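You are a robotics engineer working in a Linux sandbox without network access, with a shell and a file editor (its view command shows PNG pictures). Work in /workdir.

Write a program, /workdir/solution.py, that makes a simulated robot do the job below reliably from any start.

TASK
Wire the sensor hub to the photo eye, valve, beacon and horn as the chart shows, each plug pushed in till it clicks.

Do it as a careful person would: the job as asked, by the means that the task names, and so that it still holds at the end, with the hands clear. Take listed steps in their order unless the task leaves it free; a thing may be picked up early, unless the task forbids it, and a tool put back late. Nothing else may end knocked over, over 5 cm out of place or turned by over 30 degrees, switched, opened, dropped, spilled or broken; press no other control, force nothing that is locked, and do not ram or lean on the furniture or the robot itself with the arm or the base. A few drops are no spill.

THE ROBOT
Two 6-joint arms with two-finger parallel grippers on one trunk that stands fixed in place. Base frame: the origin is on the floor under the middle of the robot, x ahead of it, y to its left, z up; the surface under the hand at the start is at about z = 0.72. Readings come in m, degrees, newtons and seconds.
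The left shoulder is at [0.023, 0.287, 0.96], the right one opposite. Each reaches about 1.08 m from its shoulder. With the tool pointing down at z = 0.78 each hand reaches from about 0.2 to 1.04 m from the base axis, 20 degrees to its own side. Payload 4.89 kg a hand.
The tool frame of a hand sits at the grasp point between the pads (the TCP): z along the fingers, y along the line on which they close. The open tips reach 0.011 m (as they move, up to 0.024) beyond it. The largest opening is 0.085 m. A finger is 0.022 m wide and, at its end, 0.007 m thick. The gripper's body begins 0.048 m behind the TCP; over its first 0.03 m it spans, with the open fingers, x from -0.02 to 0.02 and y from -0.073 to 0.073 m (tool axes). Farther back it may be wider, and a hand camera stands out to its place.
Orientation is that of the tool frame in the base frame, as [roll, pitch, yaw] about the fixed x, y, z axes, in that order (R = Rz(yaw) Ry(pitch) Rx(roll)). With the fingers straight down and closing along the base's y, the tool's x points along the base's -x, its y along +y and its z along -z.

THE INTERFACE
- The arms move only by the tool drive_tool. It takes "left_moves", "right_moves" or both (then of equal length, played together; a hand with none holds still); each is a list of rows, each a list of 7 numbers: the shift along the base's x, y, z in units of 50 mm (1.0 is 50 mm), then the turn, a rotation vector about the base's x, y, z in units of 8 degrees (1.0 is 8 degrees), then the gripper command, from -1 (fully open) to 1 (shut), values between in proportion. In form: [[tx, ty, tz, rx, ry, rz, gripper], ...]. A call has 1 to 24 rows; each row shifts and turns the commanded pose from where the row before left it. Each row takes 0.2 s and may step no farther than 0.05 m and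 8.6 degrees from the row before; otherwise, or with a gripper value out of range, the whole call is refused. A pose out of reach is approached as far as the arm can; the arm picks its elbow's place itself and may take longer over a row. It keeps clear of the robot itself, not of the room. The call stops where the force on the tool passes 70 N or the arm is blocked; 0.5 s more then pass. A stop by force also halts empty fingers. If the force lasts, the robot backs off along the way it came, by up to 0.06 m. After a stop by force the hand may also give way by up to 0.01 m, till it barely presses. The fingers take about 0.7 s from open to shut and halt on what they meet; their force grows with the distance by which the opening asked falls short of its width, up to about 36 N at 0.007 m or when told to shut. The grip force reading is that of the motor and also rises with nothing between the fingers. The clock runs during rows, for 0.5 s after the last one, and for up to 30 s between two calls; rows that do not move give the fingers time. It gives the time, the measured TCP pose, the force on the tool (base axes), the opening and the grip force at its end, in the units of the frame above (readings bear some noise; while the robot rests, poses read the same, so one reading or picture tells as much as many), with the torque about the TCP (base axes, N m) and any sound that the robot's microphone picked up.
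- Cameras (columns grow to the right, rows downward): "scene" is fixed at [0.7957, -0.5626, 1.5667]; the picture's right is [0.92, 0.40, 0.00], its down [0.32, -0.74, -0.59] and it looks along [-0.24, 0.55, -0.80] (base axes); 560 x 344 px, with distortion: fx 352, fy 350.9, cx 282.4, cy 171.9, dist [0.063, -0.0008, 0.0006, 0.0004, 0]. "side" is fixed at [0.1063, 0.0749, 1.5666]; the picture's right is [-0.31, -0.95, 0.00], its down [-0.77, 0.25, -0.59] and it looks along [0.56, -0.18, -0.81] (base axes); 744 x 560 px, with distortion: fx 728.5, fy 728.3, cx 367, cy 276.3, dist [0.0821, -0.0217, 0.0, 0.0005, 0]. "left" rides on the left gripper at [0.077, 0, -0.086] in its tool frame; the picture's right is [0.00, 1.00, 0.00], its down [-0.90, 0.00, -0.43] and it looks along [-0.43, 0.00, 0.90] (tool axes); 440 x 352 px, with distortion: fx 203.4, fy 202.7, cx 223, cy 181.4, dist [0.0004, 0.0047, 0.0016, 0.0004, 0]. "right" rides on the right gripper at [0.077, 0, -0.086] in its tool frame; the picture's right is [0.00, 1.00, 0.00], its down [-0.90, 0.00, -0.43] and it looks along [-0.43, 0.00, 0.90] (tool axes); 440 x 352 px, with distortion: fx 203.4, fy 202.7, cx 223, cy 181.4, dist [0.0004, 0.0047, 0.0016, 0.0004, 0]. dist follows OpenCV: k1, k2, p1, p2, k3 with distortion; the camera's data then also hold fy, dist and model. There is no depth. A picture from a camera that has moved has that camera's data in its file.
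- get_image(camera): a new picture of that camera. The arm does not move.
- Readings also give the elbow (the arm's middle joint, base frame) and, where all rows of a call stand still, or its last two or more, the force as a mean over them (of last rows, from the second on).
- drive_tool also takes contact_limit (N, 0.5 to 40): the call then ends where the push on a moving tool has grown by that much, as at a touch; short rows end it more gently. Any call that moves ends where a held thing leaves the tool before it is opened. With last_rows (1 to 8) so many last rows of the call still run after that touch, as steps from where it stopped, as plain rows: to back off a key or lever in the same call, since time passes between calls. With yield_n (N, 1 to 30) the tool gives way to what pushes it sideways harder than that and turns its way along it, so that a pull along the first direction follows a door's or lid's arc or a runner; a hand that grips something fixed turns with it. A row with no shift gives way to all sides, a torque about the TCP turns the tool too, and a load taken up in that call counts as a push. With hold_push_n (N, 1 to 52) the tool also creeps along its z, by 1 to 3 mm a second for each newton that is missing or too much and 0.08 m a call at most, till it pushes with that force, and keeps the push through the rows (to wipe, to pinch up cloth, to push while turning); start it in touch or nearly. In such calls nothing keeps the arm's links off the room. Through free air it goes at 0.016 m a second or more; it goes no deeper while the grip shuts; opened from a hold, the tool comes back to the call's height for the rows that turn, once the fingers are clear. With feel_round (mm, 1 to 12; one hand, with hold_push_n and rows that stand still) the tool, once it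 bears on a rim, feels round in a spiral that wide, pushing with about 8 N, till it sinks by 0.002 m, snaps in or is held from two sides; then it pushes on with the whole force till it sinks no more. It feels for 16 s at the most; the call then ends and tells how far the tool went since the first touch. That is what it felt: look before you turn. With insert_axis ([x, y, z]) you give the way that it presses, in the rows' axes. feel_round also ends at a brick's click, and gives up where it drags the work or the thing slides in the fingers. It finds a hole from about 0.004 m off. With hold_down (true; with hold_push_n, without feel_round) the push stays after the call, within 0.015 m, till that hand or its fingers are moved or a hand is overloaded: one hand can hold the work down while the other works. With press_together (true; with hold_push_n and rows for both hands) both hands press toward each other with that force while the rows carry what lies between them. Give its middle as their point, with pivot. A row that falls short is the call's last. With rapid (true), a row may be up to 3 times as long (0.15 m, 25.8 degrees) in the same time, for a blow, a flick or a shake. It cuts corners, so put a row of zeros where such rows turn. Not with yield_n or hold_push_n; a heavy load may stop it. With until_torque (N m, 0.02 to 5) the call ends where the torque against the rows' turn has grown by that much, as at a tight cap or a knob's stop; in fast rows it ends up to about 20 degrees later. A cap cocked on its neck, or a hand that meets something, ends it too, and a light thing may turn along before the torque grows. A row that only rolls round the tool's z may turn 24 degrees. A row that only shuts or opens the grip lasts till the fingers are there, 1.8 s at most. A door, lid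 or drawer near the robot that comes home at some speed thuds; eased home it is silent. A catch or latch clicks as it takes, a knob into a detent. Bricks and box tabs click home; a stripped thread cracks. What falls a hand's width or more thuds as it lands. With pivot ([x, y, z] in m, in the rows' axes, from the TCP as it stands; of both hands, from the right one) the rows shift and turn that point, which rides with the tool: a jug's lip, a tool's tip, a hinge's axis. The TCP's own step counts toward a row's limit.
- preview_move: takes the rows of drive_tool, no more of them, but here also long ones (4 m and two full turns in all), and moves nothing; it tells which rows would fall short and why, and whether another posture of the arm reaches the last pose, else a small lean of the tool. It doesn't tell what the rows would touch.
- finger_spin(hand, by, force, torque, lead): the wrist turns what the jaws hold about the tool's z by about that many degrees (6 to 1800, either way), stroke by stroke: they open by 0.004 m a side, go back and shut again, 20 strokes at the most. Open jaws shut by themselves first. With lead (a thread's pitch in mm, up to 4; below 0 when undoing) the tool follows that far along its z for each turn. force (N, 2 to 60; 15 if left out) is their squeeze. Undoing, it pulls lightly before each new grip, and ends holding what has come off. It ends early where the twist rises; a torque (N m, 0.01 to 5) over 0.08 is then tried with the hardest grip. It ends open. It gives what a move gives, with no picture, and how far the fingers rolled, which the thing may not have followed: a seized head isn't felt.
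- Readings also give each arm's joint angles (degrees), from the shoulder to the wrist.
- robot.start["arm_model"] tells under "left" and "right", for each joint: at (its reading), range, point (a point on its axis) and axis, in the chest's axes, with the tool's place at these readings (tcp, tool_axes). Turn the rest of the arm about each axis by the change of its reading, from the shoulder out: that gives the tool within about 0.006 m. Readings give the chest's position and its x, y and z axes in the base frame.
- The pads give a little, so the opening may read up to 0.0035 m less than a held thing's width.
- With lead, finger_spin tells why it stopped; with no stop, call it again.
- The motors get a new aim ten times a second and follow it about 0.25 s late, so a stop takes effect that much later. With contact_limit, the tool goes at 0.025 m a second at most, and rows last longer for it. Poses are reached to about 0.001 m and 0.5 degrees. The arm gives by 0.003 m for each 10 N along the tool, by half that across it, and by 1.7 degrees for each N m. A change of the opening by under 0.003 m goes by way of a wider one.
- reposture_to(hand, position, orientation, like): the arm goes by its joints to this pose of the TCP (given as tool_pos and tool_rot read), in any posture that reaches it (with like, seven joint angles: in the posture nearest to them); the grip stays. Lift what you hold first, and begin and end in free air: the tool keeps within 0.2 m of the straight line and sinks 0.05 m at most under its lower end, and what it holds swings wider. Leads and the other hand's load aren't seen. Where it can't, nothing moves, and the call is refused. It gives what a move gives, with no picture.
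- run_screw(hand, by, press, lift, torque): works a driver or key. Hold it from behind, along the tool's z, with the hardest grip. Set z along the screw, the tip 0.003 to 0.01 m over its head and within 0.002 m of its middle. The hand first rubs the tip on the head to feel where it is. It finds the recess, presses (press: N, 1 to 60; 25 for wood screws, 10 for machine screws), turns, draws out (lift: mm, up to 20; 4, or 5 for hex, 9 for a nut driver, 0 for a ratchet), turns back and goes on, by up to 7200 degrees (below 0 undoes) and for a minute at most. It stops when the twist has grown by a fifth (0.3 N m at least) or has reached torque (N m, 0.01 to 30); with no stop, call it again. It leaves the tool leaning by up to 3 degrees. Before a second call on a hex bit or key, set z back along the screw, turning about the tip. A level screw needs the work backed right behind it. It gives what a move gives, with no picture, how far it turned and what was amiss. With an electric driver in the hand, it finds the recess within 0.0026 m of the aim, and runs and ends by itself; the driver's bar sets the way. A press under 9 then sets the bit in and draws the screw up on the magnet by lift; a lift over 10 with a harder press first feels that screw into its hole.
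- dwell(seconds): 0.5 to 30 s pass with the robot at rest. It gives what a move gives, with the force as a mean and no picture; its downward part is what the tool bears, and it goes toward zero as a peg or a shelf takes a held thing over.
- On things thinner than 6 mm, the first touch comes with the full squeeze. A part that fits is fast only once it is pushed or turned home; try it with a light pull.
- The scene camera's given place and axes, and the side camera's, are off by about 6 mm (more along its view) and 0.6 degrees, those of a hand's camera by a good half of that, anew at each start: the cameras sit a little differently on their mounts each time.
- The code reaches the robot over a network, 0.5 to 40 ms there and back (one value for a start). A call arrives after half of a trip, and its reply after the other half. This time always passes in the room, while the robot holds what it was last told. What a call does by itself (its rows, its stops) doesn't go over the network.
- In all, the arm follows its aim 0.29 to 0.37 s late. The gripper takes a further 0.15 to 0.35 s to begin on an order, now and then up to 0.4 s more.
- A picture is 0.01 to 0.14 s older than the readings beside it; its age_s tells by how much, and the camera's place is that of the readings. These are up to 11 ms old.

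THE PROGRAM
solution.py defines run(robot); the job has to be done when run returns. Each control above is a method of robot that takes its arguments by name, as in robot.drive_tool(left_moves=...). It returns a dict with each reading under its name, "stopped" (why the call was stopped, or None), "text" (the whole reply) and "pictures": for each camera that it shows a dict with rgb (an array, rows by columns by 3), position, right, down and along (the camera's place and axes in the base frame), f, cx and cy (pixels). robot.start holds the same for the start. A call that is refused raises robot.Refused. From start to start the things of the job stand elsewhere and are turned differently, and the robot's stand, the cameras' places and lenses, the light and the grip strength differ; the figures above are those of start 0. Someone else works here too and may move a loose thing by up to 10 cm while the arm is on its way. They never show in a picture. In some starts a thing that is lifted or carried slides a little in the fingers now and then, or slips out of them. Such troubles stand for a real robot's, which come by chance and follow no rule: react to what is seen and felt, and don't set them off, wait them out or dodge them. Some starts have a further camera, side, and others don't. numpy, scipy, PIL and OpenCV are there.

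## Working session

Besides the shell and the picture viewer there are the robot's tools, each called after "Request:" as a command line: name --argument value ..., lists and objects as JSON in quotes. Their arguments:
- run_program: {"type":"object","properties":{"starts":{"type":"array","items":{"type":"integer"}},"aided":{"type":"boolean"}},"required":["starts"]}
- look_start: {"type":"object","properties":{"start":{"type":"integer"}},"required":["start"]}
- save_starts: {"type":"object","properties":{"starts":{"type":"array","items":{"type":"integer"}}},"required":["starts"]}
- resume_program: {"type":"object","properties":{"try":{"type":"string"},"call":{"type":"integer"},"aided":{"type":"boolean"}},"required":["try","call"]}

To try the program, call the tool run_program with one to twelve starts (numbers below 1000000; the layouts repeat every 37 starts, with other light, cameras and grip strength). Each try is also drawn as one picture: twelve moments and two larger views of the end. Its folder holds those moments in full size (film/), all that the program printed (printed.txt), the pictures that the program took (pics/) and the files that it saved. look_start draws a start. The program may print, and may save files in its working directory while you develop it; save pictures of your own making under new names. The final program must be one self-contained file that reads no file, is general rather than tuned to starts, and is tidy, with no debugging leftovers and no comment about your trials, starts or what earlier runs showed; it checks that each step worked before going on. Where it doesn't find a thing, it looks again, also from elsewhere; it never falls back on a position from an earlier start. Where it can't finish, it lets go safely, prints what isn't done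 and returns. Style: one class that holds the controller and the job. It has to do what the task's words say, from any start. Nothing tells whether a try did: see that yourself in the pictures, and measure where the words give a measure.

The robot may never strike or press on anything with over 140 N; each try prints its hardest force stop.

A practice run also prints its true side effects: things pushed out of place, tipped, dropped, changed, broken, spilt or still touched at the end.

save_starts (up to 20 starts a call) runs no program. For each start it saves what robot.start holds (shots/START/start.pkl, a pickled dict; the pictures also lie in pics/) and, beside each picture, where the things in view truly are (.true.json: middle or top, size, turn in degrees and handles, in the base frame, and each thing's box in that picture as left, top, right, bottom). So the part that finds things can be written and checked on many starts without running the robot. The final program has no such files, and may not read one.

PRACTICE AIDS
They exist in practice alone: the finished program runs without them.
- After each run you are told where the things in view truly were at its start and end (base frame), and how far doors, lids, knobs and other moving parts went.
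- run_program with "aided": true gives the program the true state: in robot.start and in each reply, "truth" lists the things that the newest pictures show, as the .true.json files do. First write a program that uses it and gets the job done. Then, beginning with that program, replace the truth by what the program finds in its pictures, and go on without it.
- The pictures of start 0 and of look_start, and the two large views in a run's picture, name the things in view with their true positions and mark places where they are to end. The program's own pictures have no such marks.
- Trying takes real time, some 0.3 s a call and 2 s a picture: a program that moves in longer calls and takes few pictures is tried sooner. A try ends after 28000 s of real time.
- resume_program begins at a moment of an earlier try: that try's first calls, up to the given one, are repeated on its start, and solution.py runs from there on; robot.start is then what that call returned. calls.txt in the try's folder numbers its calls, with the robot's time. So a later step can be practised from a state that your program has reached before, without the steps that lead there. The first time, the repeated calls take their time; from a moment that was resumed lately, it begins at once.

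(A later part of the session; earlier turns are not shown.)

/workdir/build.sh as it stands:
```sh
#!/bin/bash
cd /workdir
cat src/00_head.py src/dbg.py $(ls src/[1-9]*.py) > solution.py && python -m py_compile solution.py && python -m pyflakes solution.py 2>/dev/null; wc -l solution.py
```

Request:
run_program --starts '[853,832,797,798,801,802]'

```text
start 853: the program ran to its end; ended at 835 s after 372 calls; force stops 0; side effects: none; picture: runs/019_start853/film.png
truly, at the start (base frame, m): lead with red plugs middle [0.794, 0.058, 0.723]; red plug middle [0.631, 0.214, 0.727], turned -124.0 degrees; red plug middle [0.956, -0.097, 0.727], turned -137.0 degrees; lead with green plugs middle [0.603, -0.026, 0.723]; green plug middle [0.756, -0.19, 0.727], turned 54.0 degrees; green plug middle [0.448, 0.138, 0.727], turned -127.0 degrees; lead with white plugs middle [0.752, -0.044, 0.723]; white plug middle [0.616, 0.135, 0.727], turned 32.0 degrees; white plug middle [0.887, -0.224, 0.727], turned 174.0 degrees; lead with blue plugs middle [0.645, 0.0, 0.723]; blue plug middle [0.797, -0.165, 0.727], turned 44.0 degrees; blue plug middle [0.491, 0.164, 0.727], turned 42.0 degrees; wiring chart middle [0.931, 0.294, 0.853], turned -28.0 degrees
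truly, at the end (base frame, m): lead with red plugs middle [0.74, -0.047, 0.736]; red plug middle [0.732, 0.114, 0.75], turned 136.0 degrees; red plug middle [0.889, -0.044, 0.75], turned -46.0 degrees; lead with green plugs middle [0.661, 0.083, 0.747]; green plug middle [0.761, 0.084, 0.75], turned 140.0 degrees; green plug middle [0.599, 0.246, 0.75], turned -48.0 degrees; lead with white plugs middle [0.819, -0.09, 0.75]; white plug middle [0.791, 0.054, 0.75], turned -45.0 degrees; white plug middle [0.953, -0.107, 0.75], turned 135.0 degrees; lead with blue plugs middle [0.664, 0.033, 0.745]; blue plug middle [0.821, 0.025, 0.75], turned 135.0 degrees; blue plug middle [0.663, 0.182, 0.75], turned -114.0 degrees; wiring chart middle [0.931, 0.294, 0.853], turned -28.0 degrees
All eight plugs clicked home.
setbacks {'port 1': 0.25, 'port 3': 1.25, 'port 4': 1.25, 'beacon': 0.25} clock 835.1 views 95

start 832: the program ran to its end; ended at 663 s after 294 calls; force stops 0; side effects: none; picture: runs/019_start832/film.png
truly, at the start (base frame, m): lead with red plugs middle [0.767, -0.039, 0.725]; red plug middle [0.628, 0.137, 0.727], turned -146.0 degrees; red plug middle [0.912, -0.211, 0.727], turned -140.0 degrees; lead with green plugs middle [0.589, -0.032, 0.723]; green plug middle [0.744, -0.194, 0.727], turned 54.0 degrees; green plug middle [0.433, 0.131, 0.727], turned -126.0 degrees; lead with white plugs middle [0.675, 0.043, 0.725]; white plug middle [0.519, 0.204, 0.727], turned 44.0 degrees; white plug middle [0.814, -0.132, 0.727], turned 33.0 degrees; lead with blue plugs middle [0.758, 0.047, 0.723]; blue plug middle [0.905, -0.123, 0.727], turned 42.0 degrees; blue plug middle [0.61, 0.216, 0.727], turned 40.0 degrees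; wiring chart middle [0.904, 0.292, 0.853], turned -45.0 degrees
truly, at the end (base frame, m): lead with red plugs middle [0.733, -0.042, 0.734]; red plug middle [0.732, 0.114, 0.75], turned 136.0 degrees; red plug middle [0.889, -0.044, 0.75], turned -45.0 degrees; lead with green plugs middle [0.606, 0.087, 0.739]; green plug middle [0.761, 0.084, 0.75], turned 139.0 degrees; green plug middle [0.599, 0.246, 0.75], turned -47.0 degrees; lead with white plugs middle [0.793, -0.098, 0.735]; white plug middle [0.791, 0.054, 0.75], turned -46.0 degrees; white plug middle [0.953, -0.108, 0.75], turned 135.0 degrees; lead with blue plugs middle [0.685, 0.019, 0.74]; blue plug middle [0.821, 0.024, 0.75], turned 141.0 degrees; blue plug middle [0.663, 0.182, 0.75], turned -44.0 degrees; wiring chart middle [0.904, 0.292, 0.853], turned -45.0 degrees
All eight plugs clicked home.
setbacks {'valve': 2.25} clock 663.5 views 79

start 797: the program ran to its end; ended at 987 s after 406 calls; force stops 0; side effects: none; picture: runs/019_start797/film.png
truly, at the start (base frame, m): lead with red plugs middle [0.692, -0.402, 0.723]; red plug middle [0.685, -0.177, 0.727], turned -15.0 degrees; red plug middle [0.698, -0.627, 0.727], turned 178.0 degrees; lead with green plugs middle [0.64, -0.485, 0.723]; green plug middle [0.589, -0.703, 0.727], turned 20.0 degrees; green plug middle [0.7, -0.268, 0.727], turned 148.0 degrees; lead with white plugs middle [0.613, -0.374, 0.724]; white plug middle [0.598, -0.151, 0.727], turned 3.0 degrees; white plug middle [0.659, -0.594, 0.728], turned 10.0 degrees; lead with blue plugs middle [0.521, -0.472, 0.723]; blue plug middle [0.478, -0.692, 0.727], turned -10.0 degrees; blue plug middle [0.563, -0.251, 0.727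], turned -12.0 degrees; clamp plate middle [0.5, -0.84, 0.726], turned -90.0 degrees
truly, at the end (base frame, m): lead with red plugs middle [0.598, -0.464, 0.733]; red plug middle [0.698, -0.336, 0.75], turned -98.0 degrees; red plug middle [0.697, -0.56, 0.75], turned -95.0 degrees; lead with green plugs middle [0.609, -0.267, 0.731]; green plug middle [0.697, -0.38, 0.75], turned 92.0 degrees; green plug middle [0.697, -0.151, 0.75], turned -92.0 degrees; lead with white plugs middle [0.63, -0.493, 0.743]; white plug middle [0.697, -0.419, 0.75], turned 61.0 degrees; white plug middle [0.697, -0.649, 0.75], turned 86.0 degrees; lead with blue plugs middle [0.59, -0.354, 0.734]; blue plug middle [0.698, -0.463, 0.75], turned -91.0 degrees; blue plug middle [0.698, -0.24, 0.749], turned 111.0 degrees
All eight plugs clicked home.
setbacks {'eye': 0.25, 'port 2': 1.5, 'beacon': 0.25, 'horn': 1.5} clock 987.3 views 102

start 798: the program ran to its end; ended at 715 s after 309 calls; force stops 0; side effects: none; picture: runs/019_start798/film.png
truly, at the start (base frame, m): lead with red plugs middle [0.772, -0.014, 0.723]; red plug middle [0.579, 0.101, 0.727], turned -103.0 degrees; red plug middle [0.965, -0.13, 0.727], turned -126.0 degrees; lead with green plugs middle [0.733, -0.066, 0.725]; green plug middle [0.924, -0.186, 0.727], turned -125.0 degrees; green plug middle [0.531, 0.03, 0.727], turned -112.0 degrees; lead with white plugs middle [0.709, 0.13, 0.723]; white plug middle [0.551, 0.289, 0.727], turned 40.0 degrees; white plug middle [0.866, -0.031, 0.727], turned 174.0 degrees; lead with blue plugs middle [0.627, 0.007, 0.723]; blue plug middle [0.793, -0.141, 0.727], turned -127.0 degrees; blue plug middle [0.463, 0.159, 0.727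], turned 47.0 degrees
truly, at the end (base frame, m): lead with red plugs middle [0.754, -0.054, 0.734]; red plug middle [0.732, 0.113, 0.75], turned -59.0 degrees; red plug middle [0.889, -0.044, 0.75], turned 143.0 degrees; lead with green plugs middle [0.609, 0.085, 0.734]; green plug middle [0.761, 0.084, 0.75], turned -48.0 degrees; green plug middle [0.599, 0.246, 0.75], turned 143.0 degrees; lead with white plugs middle [0.79, -0.071, 0.74]; white plug middle [0.79, 0.055, 0.749], turned -165.0 degrees; white plug middle [0.953, -0.107, 0.75], turned 134.0 degrees; lead with blue plugs middle [0.666, 0.026, 0.736]; blue plug middle [0.821, 0.025, 0.75], turned -50.0 degrees; blue plug middle [0.663, 0.182, 0.75], turned 141.0 degrees
All eight plugs clicked home.
setbacks {'port 2': 0.25, 'beacon': 0.25, 'horn': 1.5} clock 714.7 views 82

start 801: the program ran to its end; ended at 788 s after 345 calls; force stops 0; side effects: none; picture: runs/019_start801/film.png
truly, at the start (base frame, m): lead with red plugs middle [0.73, -0.057, 0.726]; red plug middle [0.602, 0.129, 0.727], turned -144.0 degrees; red plug middle [0.852, -0.245, 0.727], turned -144.0 degrees; lead with green plugs middle [0.648, -0.169, 0.723]; green plug middle [0.784, -0.348, 0.727], turned 48.0 degrees; green plug middle [0.511, 0.009, 0.727], turned -132.0 degrees; lead with white plugs middle [0.764, -0.034, 0.725]; white plug middle [0.623, 0.13, 0.729], turned 43.0 degrees; white plug middle [0.946, -0.164, 0.727], turned 57.0 degrees; lead with blue plugs middle [0.669, 0.024, 0.726]; blue plug middle [0.836, -0.124, 0.727], turned -134.0 degrees; blue plug middle [0.479, 0.141, 0.727], turned -117.0 degrees; wiring chart middle [0.97, 0.194, 0.853], turned -38.0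 degrees
truly, at the end (base frame, m): lead with red plugs middle [0.695, -0.074, 0.736]; red plug middle [0.696, 0.078, 0.75], turned 135.0 degrees; red plug middle [0.854, -0.079, 0.75], turned -46.0 degrees; lead with green plugs middle [0.564, 0.06, 0.741]; green plug middle [0.726, 0.049, 0.75], turned 136.0 degrees; green plug middle [0.563, 0.21, 0.75], turned 139.0 degrees; lead with white plugs middle [0.757, -0.135, 0.736]; white plug middle [0.756, 0.019, 0.75], turned 134.0 degrees; white plug middle [0.917, -0.143, 0.749], turned -47.0 degrees; lead with blue plugs middle [0.637, 0.006, 0.742]; blue plug middle [0.785, -0.011, 0.75], turned -45.0 degrees; blue plug middle [0.628, 0.147, 0.75], turned 136.0 degrees
All eight plugs clicked home.
setbacks {'port 1': 0.25, 'port 2': 1, 'port 3': 1, 'port 4': 1.25, 'horn': 0.25} clock 788.3 views 91

start 802: the program ran to its end; ended at 1102 s after 475 calls; force stops 1, the hardest at 70 N; side effects: none; picture: runs/019_start802/film.png
truly, at the start (base frame, m): lead with red plugs middle [0.733, -0.07, 0.728]; red plug middle [0.522, 0.008, 0.727], turned 72.0 degrees; red plug middle [0.937, -0.164, 0.727], turned 60.0 degrees; lead with green plugs middle [0.556, -0.059, 0.723]; green plug middle [0.706, -0.226, 0.727], turned 46.0 degrees; green plug middle [0.409, 0.112, 0.727], turned -123.0 degrees; lead with white plugs middle [0.659, 0.027, 0.723]; white plug middle [0.515, 0.199, 0.727], turned 33.0 degrees; white plug middle [0.8, -0.148, 0.727], turned -142.0 degrees; lead with blue plugs middle [0.609, 0.002, 0.723]; blue plug middle [0.745, -0.176, 0.727], turned 38.0 degrees; blue plug middle [0.47, 0.18, 0.727], turned 37.0 degrees; wiring chart middle [0.957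, 0.147, 0.853], turned -43.0 degrees
truly, at the end (base frame, m): lead with red plugs middle [0.701, -0.016, 0.747]; red plug middle [0.696, 0.078, 0.749], turned -46.0 degrees; red plug middle [0.852, -0.078, 0.75], turned 129.0 degrees; lead with green plugs middle [0.576, 0.058, 0.739]; green plug middle [0.726, 0.049, 0.75], turned 135.0 degrees; green plug middle [0.564, 0.209, 0.75], turned 141.0 degrees; lead with white plugs middle [0.759, -0.136, 0.732]; white plug middle [0.756, 0.019, 0.75], turned 140.0 degrees; white plug middle [0.917, -0.143, 0.749], turned -56.0 degrees; lead with blue plugs middle [0.622, 0.027, 0.74]; blue plug middle [0.785, -0.011, 0.75], turned 135.0 degrees; blue plug middle [0.628, 0.147, 0.75], turned -54.0 degrees
All eight plugs clicked home.
setbacks {'port 2': 1.25, 'port 3': 1.25, 'beacon': 1.5} clock 1101.8 views 120
```

```bash
cd /workdir && ./build.sh && wc -l solution.py src/*.py && ls runs | tail -8 && ls runs/019_start802 && python an.py 019_start802 | tail -60
```

```text
1493 solution.py
  1493 solution.py
   227 src/00_head.py
   167 src/10_motion.py
   168 src/20_row.py
   129 src/30_plugs.py
   140 src/35_seek.py
   237 src/40_plan.py
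   274 src/50_act.py
   132 src/60_job.py
    19 src/dbg.py
    16 src/t_stage1.py
  3002 total
018_start816
018_start821
019_start797
019_start798
019_start801
019_start802
019_start832
019_start853
calls.txt
draw016.pkl
draw037.pkl
draw040.pkl
draw043.pkl
draw056.pkl
draw082.pkl
draw085.pkl
draw088.pkl
draw092.pkl
draw096.pkl
film
film.png
log.txt
pics
printed.txt
solution.py
view001.pkl
view002.pkl
view003.pkl
view004.pkl
view005.pkl
view006.pkl
view007.pkl
view008.pkl
view009.pkl
view010.pkl
view011.pkl
view012.pkl
view013.pkl
view014.pkl
view015.pkl
view016.pkl
view017.pkl
view018.pkl
view019.pkl
view020.pkl
view021.pkl
view022.pkl
view023.pkl
view024.pkl
view025.pkl
view026.pkl
view027.pkl
view028.pkl
view029.pkl
view030.pkl
view031.pkl
view032.pkl
view033.pkl
view034.pkl
view035.pkl
view036.pkl
view037.pkl
view038.pkl
view039.pkl
view040.pkl
view041.pkl
view042.pkl
view043.pkl
view044.pkl
view045.pkl
view046.pkl
view047.pkl
view048.pkl
view049.pkl
view050.pkl
view051.pkl
view052.pkl
view053.pkl
view054.pkl
view055.pkl
view056.pkl
view057.pkl
view058.pkl
view059.pkl
view060.pkl
view061.pkl
view062.pkl
view063.pkl
view064.pkl
view065.pkl
view066.pkl
view067.pkl
view068.pkl
view069.pkl
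view070.pkl
view071.pkl
view072.pkl
view073.pkl
view074.pkl
view075.pkl
view076.pkl
view077.pkl
view078.pkl
view079.pkl
view080.pkl
view081.pkl
view082.pkl
view083.pkl
view084.pkl
view085.pkl
view086.pkl
view087.pkl
view088.pkl
view089.pkl
view090.pkl
view091.pkl
view092.pkl
view093.pkl
view094.pkl
view095.pkl
view096.pkl
view097.pkl
view098.pkl
view099.pkl
view100.pkl
view101.pkl
view102.pkl
view103.pkl
view104.pkl
view105.pkl
view106.pkl
view107.pkl
view108.pkl
view109.pkl
view110.pkl
view111.pkl
view112.pkl
view113.pkl
view114.pkl
view115.pkl
view116.pkl
view117.pkl
view118.pkl
view119.pkl
view120.pkl
== 019_start802 15 tasks
 v14 red beacon (276, -10): h35; draw lever39->(260,-100,h2)
 v30 red beacon (288, -74): h23; DROP edge [ -9.6 -358.8 61.1]; SLID[-20.0, 1.0, 0.0144][-45.0, 0.0, 0.0]; SETBACK; lost; haul_in [ 29. -430.1 0. ] 285 beacon; draw lever173->(90,-110,h7); shift stopped [ -17.7 -261.7 64.5] stopped in row 4 (right h; lost; haul_in [ 23. -430.1 0. ] 285 beacon; draw lever183->(90,-110,h7); shift stopped [ -25.5 -253.7 58.1] stopped in row 3 (right h; lost; haul_in [ 21. -430.1 0. ] 285 beacon; draw lever194->(90,-110,h7); shift stopped [ -29.3 -240.3 50.7] stopped in row 3 (right h; lost; lost
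 v50 white port 3 (-115, -120): h166; z12.6 p-11; STOP<1 (right hand): the force on the tool passed its limit  ['stops so far: 1, >; width 0.0001; SETBACK; lost
 v54 white port 3 (-111, -115): h161; draw lever27->(0,-110,h147); lost
 v64 green eye (-289, -216): h179; ok; lost; lost
 v75 green port 2 (96, -227): h348; depth2.1; DROP edge [-229. -358.7 61.2]; SLID[-21.0, 1.0, 0.014][-45.0, 0.0, 0.0]; SETBACK; lost; haul_in [-113.2 -432.8 0. ] 280 beacon; draw lever158->(-10,-220,h-42); lost; haul_in [ 23.5 -415.8 0. ] 300 beacon; draw lever173->(70,-240,h-13); lost; haul_in [-168.8 -432.8 0. ] 260 port 2; draw lever173->(-40,-110,h10)
 v90 red beacon (-78, -280): h259; loops -101; draw lever0->(-30,-220,h-42)
 v94 green port 2 (-154, -263): h204; loops -157; draw lever0->(20,-160,h-28)
 v110 green port 2 (49, -180): h311; SLID[-8.0, 1.0, 0.0145][-21.5, 1.0, 0.0145]; ok; seated port 1 [ 0.7 -3.7 -0.1] 92 0.85; pressed port 1 [ 0.3 -4.3 1.6] 0.0143; seated eye [ 1.3 -3.2 -0.1] 93 0.88
```

```bash
cd /workdir && cat ev.sh an.py build.sh stress_edge.py; grep -n -i -E "70 N|stopp|force" runs/019_start802/calls.txt | head -20
```

```text
#!/bin/bash
# events of a run, with the last view number
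awk '/^VIEW/{v=$2;next} /^drive/{ if ($0 ~ /stopped|heard|it sank|felt/) print "      " substr($0,1,110); next} /^(fit|match|survey)/{next} {print "v" v, $0}' /workdir/runs/$1/log.txt | sed "s/(right hand): //; s/the force on the tool changed.*/touch/" | cut -c1-150 | grep -Ev "${2:-zzzz}"
"""compact account of runs: one line per task, anomalies spelled out"""
import sys,re,glob
def account(run):
    k=0; out=[]; cur=None; held=[]
    for line in open(f'runs/{run}/log.txt'):
        w=line.split()
        if not w: continue
        if w[0]=='VIEW': k=int(w[1]); continue
        nums=lambda s:[float(x) for x in re.findall(r'-?\d+\.?\d*',s)]
        if w[0]=='TASK':
            n=nums(line[line.index('['):]); cur=dict(k=k,name=' '.join(line[5:line.index('[')].split()),at=(round(n[0]),round(n[1])),notes=[],odd=False); out.append(cur); held=[]
        elif cur is None: continue
        elif w[0]=='inspect':
            n=nums(line); cur['notes'].append(f'h{n[3]%360:.0f}'); cur['zp']=(n[2],n[4]); cur['flat']=False
        elif w[0]=='flat': cur['flat']=True
        elif w[0]=='take':
            n=nums(line)
            if not cur['flat']: cur['notes'].append('z%.1f p%.0f'%cur['zp'])
            if n[0]>2: cur['notes'].append(f'depth{n[1]}')
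        elif w[0]=='held':
            held.append(nums(line))
            if len(held)==2 and abs(held[1][0]-held[0][0])>2.2: cur['notes'].append(f'SLID{held[0]}{held[1]}'); cur['odd']=True
        elif w[0]=='pushed' and 'snap' in line: cur['notes'].append('ok')
        elif w[0]=='seated':
            n=nums(line[line.index('['):])
            if n[4]<0.55 or abs(n[1]+1.5)>1.6: cur['notes'].append(line.strip()); cur['odd']=True
        elif w[0]=='draw_out':
            n=nums(line); cur['notes'].append(f'draw lever{n[5]:.0f}->({n[6]:.0f},{n[7]:.0f},h{n[9]:.0f})'); cur['odd']=True
        elif w[0]=='drive':
            if 'stopped' in line and 'changed by as' not in line and 'it sank' not in line and 'snap' not in line: cur['notes'].append('STOP<'+line[line.index('stopped')+14:].strip()[:75]+'>'); cur['odd']=True
            h=re.findall(r'heard: ([a-z, ]+)',line)
            if h and h!=['snap']: cur['notes'].append('HEARD '+h[0]); cur['odd']=True
        elif w[0] in('survey','fit','match'): pass
        else: cur['notes'].append(re.sub(r'\s+',' ',line.strip())[:60]); cur['odd']=True
    print('==',run,len(out),'tasks')
    for t in out:
        if t['odd'] or '-a' in sys.argv: print(f" v{t['k']} {t['name']} {t['at']}:",'; '.join(t['notes']))
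for a in sys.argv[1:]:
    if a[0]!='-':
        for r in sorted(glob.glob(f'runs/{a}*' if '_' not in a else f'runs/{a}')): account(r[5:])
#!/bin/bash
cd /workdir
cat src/00_head.py src/dbg.py $(ls src/[1-9]*.py) > solution.py && python -m py_compile solution.py && python -m pyflakes solution.py 2>/dev/null; wc -l solution.py


# practice only: hang a lead's second end over an edge, and wire the far leads first
import random
_rng = random.Random()
_carry = Wiring.carry


def _carry_edge(self, hold, grip, socket):
    if not hasattr(self, "drops"):
        self.drops = 0
        _rng.seed(int(abs(self.origin[0]) * 1e7))
    if self.drops >= 2 or not self.wired.intersection(CHART[hold.colour]) or _rng.random() > 0.6:
        return _carry(self, hold, grip, socket)
    self.drops += 1
    other = SOCKETS[self.wired.intersection(CHART[hold.colour]).pop()]
    place, axes = self.pose()
    side = np.sign(place[0] - other)
    if other < -0.1 and side < 0:
        goal, heading = np.array([-0.42, -0.2, 0.06]), 200
    else:
        goal, heading = np.array([other + side * _rng.uniform(0.0, 0.15), -0.36, 0.06]), 270 + side * 50
    self.move(place + 0.11 * UP, axes, contact_limit=5)
    self.travel(goal, heading, 5, over=0.13, contact_limit=5)
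    log("DROP edge", self.pose()[0] * 1000)
    self.set_opening(0.022)
    self.drive([(np.zeros(3), np.zeros(3))] * 3)
    self.move(self.pose()[0] + 0.06 * UP, self.pose()[1], contact_limit=3)
    self.set_opening(0.0)
    return None


Wiring.carry = _carry_edge
```

```bash
cd /workdir && cat src/00_head.py src/10_motion.py
```

```text
"""Wire the sensor hub to the photo eye, valve, beacon and horn.

All planning is done in the bench frame: its origin is at the foot of the
hub's front face, x runs to the right along the row of devices, y points into
their faces and z up. Lengths are in metres and angles in degrees.
"""
from functools import lru_cache
from itertools import islice, product
from types import SimpleNamespace

import cv2
import numpy as np
from scipy import ndimage
from scipy.optimize import least_squares
from scipy.spatial.transform import Rotation
from scipy.special import expit

# The wiring chart: colour of the plugs -> (hub port, device).
CHART = {"red": ("port 1", "beacon"), "green": ("port 2", "eye"),
         "white": ("port 3", "horn"), "blue": ("port 4", "valve")}

# The row of devices: the place of each socket along it.
SOCKETS = {"eye": -0.250, "valve": -0.160, "port 1": -0.063, "port 2": -0.021,
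           "port 3": 0.021, "port 4": 0.063, "beacon": 0.160, "horn": 0.250}
SOCKET_HEIGHT = 0.030
BOX_HEIGHT, BOX_DEPTH = 0.058, 0.044

# What stands on the bench beside the leads, as boxes (x0, x1, y0, y1, z0, z1).
FITTINGS = {
    name: [(SOCKETS[name] - 0.0275, SOCKETS[name] + 0.0275, 0, BOX_DEPTH, 0, BOX_HEIGHT),
           (SOCKETS[name] - 0.018, SOCKETS[name] + 0.018, 0.004, 0.04, BOX_HEIGHT, top)]
    for name, top in (("eye", 0.066), ("valve", 0.086), ("beacon", 0.094), ("horn", 0.088))}
FITTINGS["lamp"] = FITTINGS["beacon"][1:]
FITTINGS["hub"] = [(-0.085, 0.085, 0, BOX_DEPTH, 0, BOX_HEIGHT)]
FITTINGS["jig"] = [(0.340, 0.460, -0.124, -0.035, 0, 0.010), (0.360, 0.440, -0.120, 0, 0, 0.051),
                   (0.328, 0.472, -0.114, -0.046, 0.051, 0.062),
                   (0.340, 0.460, -0.085, -0.076, 0.062, 0.094)]
FITTINGS["plate"] = [(0.366, 0.510, -0.240, -0.188, 0, 0.010)]
FITTINGS["charts"] = [(-0.5, 0.7, 0.045, 0.4, 0, 0.06), (-0.5, 0.7, 0.07, 0.4, 0.06, 0.12),
                      (-0.5, 0.7, 0.10, 0.4, 0.12, 0.28)]
# The fittings that share a colour with some part of a lead.
LOOKALIKES = {"red": ("eye", "lamp"), "green": (), "blue": ("valve", "plate"),
              "white": ("beacon", "horn", "jig"), "boot": ("eye", "valve", "jig"),
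              "cable": ("hub", "beacon", "jig")}
TABLE_Z = 0.72
TABLE_CORNER = np.array([-0.36, -0.30])  # its left and its front edge
PLAN_CORNER, PLAN_CELL, PLAN_SHAPE = np.array([-0.42, -0.36]), 0.001, (420, 880)

# A plug along its axis, from the middle of its coloured body.
BOOT_END, BODY_HALF, NUT_END, PIN_END = -0.023, 0.0124, 0.022, 0.031
PLUG_RADIUS, CABLE_RADIUS, CABLE_LENGTH = 0.007, 0.0025, 0.39
HANGING_LENGTH = 0.12  # how far a lead that runs over an edge is taken to hang down
LAYING_STROKE = 0.4  # the share of a dangling end's length by which the hand backs off as it lays it
BOOT_RADII = (0.0035, 0.0055)
SEATED = 0.019  # from a socket's face to the middle of the plug in it
SEAT_PLAY = 0.0034  # how much farther out a plug that is home may seem to stand

FINGER_REACH = 0.0238  # how far the nearly shut fingertips stand beyond the TCP
MAX_OPENING, PLUG_OPENING, CABLE_OPENING, HAULING_OPENING = 0.085, 0.022, 0.014, 0.026
# Where a plug can be held to shift it (body, nut, pin, boot): how far behind its middle, and the opening.
PLUG_HOLDS = [(0.0, PLUG_OPENING), (-0.0245, 0.020), (-0.0345, 0.012), (0.027, 0.018)]
CAMERA_IN_TOOL = np.array([0.077, 0.0, -0.086])
# Views of the bench: the spot (x, y), the camera's heading, its slope and its distance.
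OVERVIEWS = [(-0.17, -0.12, 90, 72, 0.36), (0.17, -0.12, 90, 72, 0.36)]
SEARCH_VIEWS = [(-0.28, -0.06, 150, 60, 0.30), (-0.10, -0.01, 90, 60, 0.26), (0.0, -0.24, 90, 70, 0.30),
                (0.10, -0.01, 90, 60, 0.26), (0.30, -0.06, 20, 50, 0.30)]
SEARCH_SWINGS = (0, 35, -35, 70)
UP = np.array([0.0, 0.0, 1.0])
INWARD = np.array([0.0, 1.0, 0.0])


def direction(heading, pitch=0.0):
    """Unit vector with this heading that rises by this pitch."""
    h, p = np.radians(heading), np.radians(pitch)
    return np.array([np.cos(h) * np.cos(p), np.sin(h) * np.cos(p), np.sin(p)])


def turn(axes, angles):
    return Rotation.from_euler(axes, angles, degrees=True).as_matrix()


def attitude(heading, lean=0.0, roll=0.0):
    """Tool axes with the fingers down and the camera behind the heading.

    Lean swings the fingers forward; roll turns the hand about the heading.
    """
    return turn("ZXY", [heading, roll, -lean]) @ np.diag([-1.0, 1.0, -1.0])


def bearing(vectors):
    return np.degrees(np.arctan2(vectors[..., 1], vectors[..., 0]))


def wrap(angle):
    return (angle + 180.0) % 360.0 - 180.0


def ramp(value, low, high):
    """0 at low, 1 at high, linear between."""
    return np.clip((value - low) / (high - low), 0.0, 1.0)


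def inland(points):
    """How far points lie inside the table's left and front edges."""
    return (points[..., :2] - TABLE_CORNER).min(axis=-1)


def lift_for(lever):
    """How high a lead that is held this far behind its plug is carried."""
    return np.clip(lever - 0.015, 0.045, 0.16)


def corners(box):
    return np.array([(x, y, z) for x in box[:2] for y in box[2:4] for z in box[4:]])


def project(view, points):
    """Pixels of points in a view."""
    c = (np.asarray(points) - view.position) @ view.axes.T
    depth = np.maximum(c[..., 2], 1e-3)
    x, y = c[..., 0] / depth, c[..., 1] / depth
    k1, k2, p1, p2, k3 = view.dist
    r2 = np.minimum(x * x + y * y, 3.0)
    gain = 1 + r2 * (k1 + r2 * (k2 + r2 * k3))
    xd = x * gain + 2 * p1 * x * y + p2 * (r2 + 2 * x * x)
    yd = y * gain + p1 * (r2 + 2 * y * y) + 2 * p2 * x * y
    return np.stack([view.lens[0, 0] * xd + view.lens[0, 2],
                     view.lens[1, 1] * yd + view.lens[1, 2]], axis=-1)


def rays_of(view, pixels):
    """Unit rays through a list of pixels."""
    flat = cv2.undistortPoints(np.asarray(pixels, float).reshape(-1, 1, 2), view.lens, view.dist)
    rays = np.c_[flat.reshape(-1, 2), np.ones(len(flat))] @ view.axes
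    return rays / np.linalg.norm(rays, axis=1, keepdims=True)


def sample(view, image, points, outside=0.0):
    """Values of an image of this view at points, given as rows by columns by 3."""
    pixels = project(view, points).astype(np.float32)
    return cv2.remap(image, pixels, None, cv2.INTER_LINEAR,
                     borderMode=cv2.BORDER_CONSTANT, borderValue=(outside,) * 4)


def lattice(origin, across, down, columns, rows):
    """Points origin + column * across + row * down."""
    return (np.asarray(origin) + np.arange(columns)[None, :, None] * np.asarray(across)
            + np.arange(rows)[:, None, None] * np.asarray(down))


def silhouette(view, solids):
    """Mask of the pixels that convex solids, given by their corners, cover."""
    mask = np.zeros(view.rgb.shape[:2], np.uint8)
    for solid in solids:
        parts = np.linspace(0, 1, 9)[:, None, None, None]
        points = (solid[:, None] * parts + solid * (1 - parts)).reshape(-1, 3)
        points = points[(points - view.position) @ view.axes[2] > 0.01]
        if len(points):
            pixels = np.round(np.clip(project(view, points), -4000, 4000) * 16).astype(np.int32)
            cv2.fillConvexPoly(mask, cv2.convexHull(pixels), 1, shift=4)
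    return mask


def hand_boxes(opening):
    """The hand as boxes in the tool frame; the first four are pads and their backs."""
    s = opening / 2
    dz = np.sqrt(0.0575 ** 2 - (s - 0.0057) ** 2) - 0.0573
    half = [(-0.011, 0.011, s, s + 0.007, dz - 0.014, dz + FINGER_REACH),
            (-0.007, 0.007, s + 0.007, s + 0.0135, dz - 0.020, dz + 0.017),
            (-0.014, 0.014, s, s + 0.016, dz - 0.040, dz - 0.014),
            (-0.014, 0.014, s + 0.016, s + 0.031, dz - 0.036, dz - 0.021),
            (-0.014, 0.014, s + 0.016, min(s + 0.041, 0.073), -0.052, dz - 0.036),
            (-0.020, 0.020, min(s, 0.008), s + 0.014, -0.090, dz - 0.040),
            (-0.010, 0.010, 0.0, 0.073, -0.100, -0.051)]
    boxes = [box for x0, x1, y0, y1, z0, z1 in half
             for box in ((x0, x1, y0, y1, z0, z1), (x0, x1, -y1, -y0, z0, z1))]
    return boxes + [(-0.038, 0.038, -0.040, 0.040, -0.200, -0.100),
                    (-0.057, -0.032, -0.015, 0.015, -0.125, -0.083),
                    (0.038, 0.100, -0.015, 0.015, -0.130, -0.083)]


@lru_cache(maxsize=None)
def hand_points(opening):
    """Points all over the hand's surface, in the tool frame."""
    points = []
    for box in hand_boxes(opening):
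        ticks = [np.linspace(low, high, int((high - low) / 0.007) + 2)
                 for low, high in zip(box[0::2], box[1::2])]
        grid = np.stack(np.meshgrid(*ticks), axis=-1).reshape(-1, 3)
        points.append(grid[((grid == box[0::2]) | (grid == box[1::2])).any(axis=1)])
    return np.concatenate(points)


def on_plan(plan, points):
    """Values of a plan of the bench under points."""
    cells = (np.asarray(points)[..., :2] - PLAN_CORNER) / PLAN_CELL
    return ndimage.map_coordinates(plan, np.moveaxis(cells[..., ::-1], -1, 0), order=1)


def draw_on_plan(plan, points, width, value):
    cells = np.round((np.asarray(points)[:, :2] - PLAN_CORNER) / PLAN_CELL).astype(np.int32)
    cv2.polylines(plan, [cells], False, value, int(width / PLAN_CELL))


def plug_cover(eye, rays, centre, axis, blur):
    """How much the cable, the boot, the coloured body and the metal nose fill each ray."""
    offset, slope = eye - centre, rays @ axis
    sine = np.sqrt(np.maximum(1 - slope ** 2, 1e-4))
    aside = np.abs(rays @ np.cross(offset, axis)) / sine
    along = (offset @ axis - (rays @ offset) * slope) / sine ** 2

    def cylinder(first, last, radius):
        chord = np.abs(slope) * np.sqrt(np.maximum(radius ** 2 - aside ** 2, 0))
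        inside = np.minimum(along - first, last - along) * sine + chord
        return expit(np.minimum(radius - aside, inside) / blur)

    taper = np.interp(along, (BOOT_END, -BODY_HALF), BOOT_RADII)
    parts = [cylinder(-0.1, BOOT_END, CABLE_RADIUS), cylinder(BOOT_END, -BODY_HALF, taper),
             cylinder(-BODY_HALF, BODY_HALF, PLUG_RADIUS),
             np.maximum(cylinder(BODY_HALF, NUT_END, 0.006), cylinder(NUT_END, PIN_END, 0.0023))]
    shown = list(parts)
    for i, joint in enumerate((BOOT_END, -BODY_HALF, BODY_HALF)):
        front, back = (i, i + 1) if offset @ axis < joint else (i + 1, i)
        shown[back] = np.minimum(shown[back], 1 - parts[front])
    return shown


class Wiring:
    """The controller and the job."""

    def __init__(self, robot):
        self.robot = robot
        self.readings = dict(robot.start)
        self.hand = "right"
        self.origin = np.array([0.0, 0.0, TABLE_Z])  # of the bench frame
        self.axes = np.eye(3)                        # its axes, as columns
        self.mount = np.zeros(6)                     # error of the hand camera's mount
        self.sockets = {name: np.array([x, 0.0, SOCKET_HEIGHT])
                        for name, x in SOCKETS.items()}
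        self.aim = {hand: self.measured(hand) for hand in ("left", "right")}
        self.opening = {"left": MAX_OPENING, "right": MAX_OPENING}
        self.sounds = ""
        self.popped = False                          # a plug was heard to leave its socket
        self.wired = set()                           # sockets whose plugs have clicked
        self.searched = None                         # which were wired at the last wide search
        self.blanks = 0                              # searches in a row that found nothing
        self.setbacks = {name: 0 for name in SOCKETS}
        self.attempts = []                           # (place, kind) of what has failed there

    def tried(self, kind, place, within=0.01):
        """How often this kind of step has failed near a place."""
        return sum(kind == other and np.linalg.norm((place - spot)[:2]) < within
                   for spot, other in self.attempts)

    # ------------------------------------------------------------------ moving

    def measured(self, hand):
        """Place and axes of a tool in the base frame."""
        return (np.array(self.readings[f"{hand}_tool_pos"], float),
                turn("xyz", self.readings[f"{hand}_tool_rot"]))

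    def pose(self):
        """Place and axes of the working tool in the bench frame."""
        place, axes = self.measured(self.hand)
        return (place - self.origin) @ self.axes, self.axes.T @ axes

    def force(self):
        return np.array(self.readings[f"{self.hand}_wrist_force"]) @ self.axes

    def width(self):
        return self.readings[f"{self.hand}_width"]

    def listen(self, reply):
        heard = " ".join(line for line in reply["text"].splitlines() if line.startswith("heard"))
        self.sounds += heard
        self.popped |= "pop" in heard

    def drive(self, steps, **options):
        """Play steps (shift, rotation vector; base frame); returns why they stopped."""
        grip = 1 - 2 * self.opening[self.hand] / MAX_OPENING
        rows = [[float(v) for v in (*(shift / 0.05), *(spin / 8), grip)]
                for shift, spin in steps]
        for first in range(0, len(rows), 24):
            reply = self.robot.drive_tool(
                **{f"{self.hand}_moves": rows[first:first + 24]}, **options)
            self.readings.update(reply)
            self.listen(reply)
            log("drive", reply["clock"], self.pose()[0] * 1000, self.force(), self.width(), (reply["stopped"] or "")[:70], [l for l in reply["text"].splitlines() if not l.startswith(("left", "right", "clock", "chest", "stopped"))] or "")  #DBG
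            if reply["stopped"]:
                return reply["stopped"]
        return None

    def follow(self, poses, pace=0.045, rest=0, **options):
        """Move through poses of the bench frame; returns why the hand stopped short.

        The aim, which the rows are counted from, is drawn toward the measured
        pose after each move, so that the arm's standing errors are taken out.
        """
        place, axes = self.aim[self.hand]
        steps = []
        for to_place, to_axes in poses:
            to_place, to_axes = self.origin + self.axes @ to_place, self.axes @ to_axes
            shift = to_place - place
            spin = Rotation.from_matrix(to_axes @ axes.T).as_rotvec(degrees=True)
            count = int(np.ceil(max(np.linalg.norm(shift) / pace,
                                    np.linalg.norm(spin) / 8.4, 1e-6)))
            steps += [(shift / count, spin / count)] * count
            place, axes = to_place, to_axes
        stopped = self.drive(steps + [(np.zeros(3), np.zeros(3))] * rest, **options)
        at_place, at_axes = self.measured(self.hand)
        slant = Rotation.from_matrix(at_axes @ axes.T)
        off = np.linalg.norm(at_place - place)
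        if np.linalg.norm(self.force()) > 3 and not stopped:
            self.aim[self.hand] = place, axes
        else:
            pull = 1.0 if stopped or off > 0.003 else 0.4
            twist = 1.0 if slant.magnitude() > np.radians(1.5) else 0.3
            self.aim[self.hand] = (
                place + pull * (at_place - place),
                Rotation.from_rotvec(twist * slant.as_rotvec()).as_matrix() @ axes)
        return stopped

    def move(self, place, axes, **options):
        return self.follow([(place, axes)], **options)

    def set_opening(self, opening):
        if opening != self.opening[self.hand]:
            self.opening[self.hand] = opening
            self.drive([(np.zeros(3), np.zeros(3))])

    def heading(self):
        """Heading of the working tool, unwrapped about the way that its arm points."""
        place, axes = self.pose()
        return self.unwrapped(place, np.degrees(np.arctan2(-axes[0, 1], axes[1, 1])))

    def unwrapped(self, place, heading):
        """The heading, within half a turn of the way that the arm points there."""
        away = place - self.shoulder(self.hand)
        outward = np.degrees(np.arctan2(away[1], away[0]))
        return outward + wrap(heading - outward)

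    def shoulder(self, hand):
        point = self.robot.start["arm_model"][hand]["point"][0]
        base = np.add(self.robot.start["chest position"], point)
        return (base - self.origin) @ self.axes

    def arm_margin(self, place, axes, hand=None):
        """How much farther the arm could stretch at this pose; below 0 it is out of reach."""
        hand = hand or self.hand
        side = 1.0 if hand == "right" else -1.0
        upper_and_fore, offset, knuckle, tool = 0.817, 0.134, 0.1, 0.242
        wrist = place - tool * axes[:, 2] - self.shoulder(hand)
        out = np.hypot(wrist[0], wrist[1])
        if out < 0.3:
            return -1.0
        swing = np.degrees(np.arctan2(wrist[1], wrist[0]) - side * np.arcsin(offset / out))
        across = direction(swing + 90)
        link = np.cross(axes[:, 2], across)
        link /= np.linalg.norm(link)
        roll = np.degrees(np.arctan2(link @ axes[:, 1], -link @ axes[:, 0]))
        if abs(roll) > 165:
            return -1.0
        return upper_and_fore - np.linalg.norm(wrist - knuckle * link - side * offset * across)

    def travel(self, place, heading, lean=0.0, roll=0.0, over=0.13, **options):
        """Go to a pose by way of a height, turning the wrist the way that its joint allows."""
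        start, axes = self.pose()
        first, last = self.heading(), self.unwrapped(place, heading)
        high = max(over, min(start[2], place[2]))
        raised = np.append(start[:2], max(high, start[2]))
        above = np.append(place[:2], max(high, place[2]))
        goal = attitude(last, lean, roll)
        tilts = Rotation.from_matrix([turn("z", -first) @ axes, turn("z", -last) @ goal])
        change = (tilts[1] * tilts[0].inv()).as_rotvec()
        count = int(np.ceil(max(np.linalg.norm(above - raised) / options.get("pace", 0.045),
                                abs(last - first) / 7.0,
                                np.degrees(np.linalg.norm(change)) / 4.5, 1e-6)))
        poses = [(raised, axes)] if raised[2] > start[2] + 0.002 else []
        for part in np.linspace(0, 1, count + 1)[1:]:
            tilt = (Rotation.from_rotvec(part * change) * tilts[0]).as_matrix()
            poses.append((raised + part * (above - raised),
                          turn("z", first + part * (last - first)) @ tilt))
        if above[2] > place[2]:
            poses.append((place, goal))
        return self.follow(poses, **options)

    def park(self):
        """Raise the hand and draw it back toward its shoulder."""
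        place, axes = self.pose()
        place[2] = max(place[2], 0.46)
        shoulder = self.shoulder(self.hand)
        forward = self.axes.T @ np.array([0.27, 0.0, 0.0])
        self.follow([(place, axes), (np.append((shoulder + forward)[:2], place[2]), axes)])
```

```bash
cd /workdir && ./ev.sh 019_start802 | sed -n '/^v50/,/^v56/p' | head -60; cat runs/019_start802/printed.txt | tail -8
```

```text
v50 lost
v50 TASK white port 3  [-115.1 -119.6    6.9]
v52 inspect white [-113.9 -120.6   12.6] 165.7 -11.4 0.78
v52 take 1.2 4.8 -3 0
      drive 443.3 [-114.9 -120.4   38.5] [ 1.7 -1.1  3. ] 0.0001 stopped in row 1 the force on the too
v52   width 0.0001
v52 SETBACK
v54 lost
v54 TASK white port 3  [-111.2 -115.3    7. ]
v56 inspect white [-107.6 -117.    12.1] 160.9 -5.1 0.78
All eight plugs clicked home.
setbacks {'port 2': 1.25, 'port 3': 1.25, 'beacon': 1.5} clock 1101.8 views 120
```

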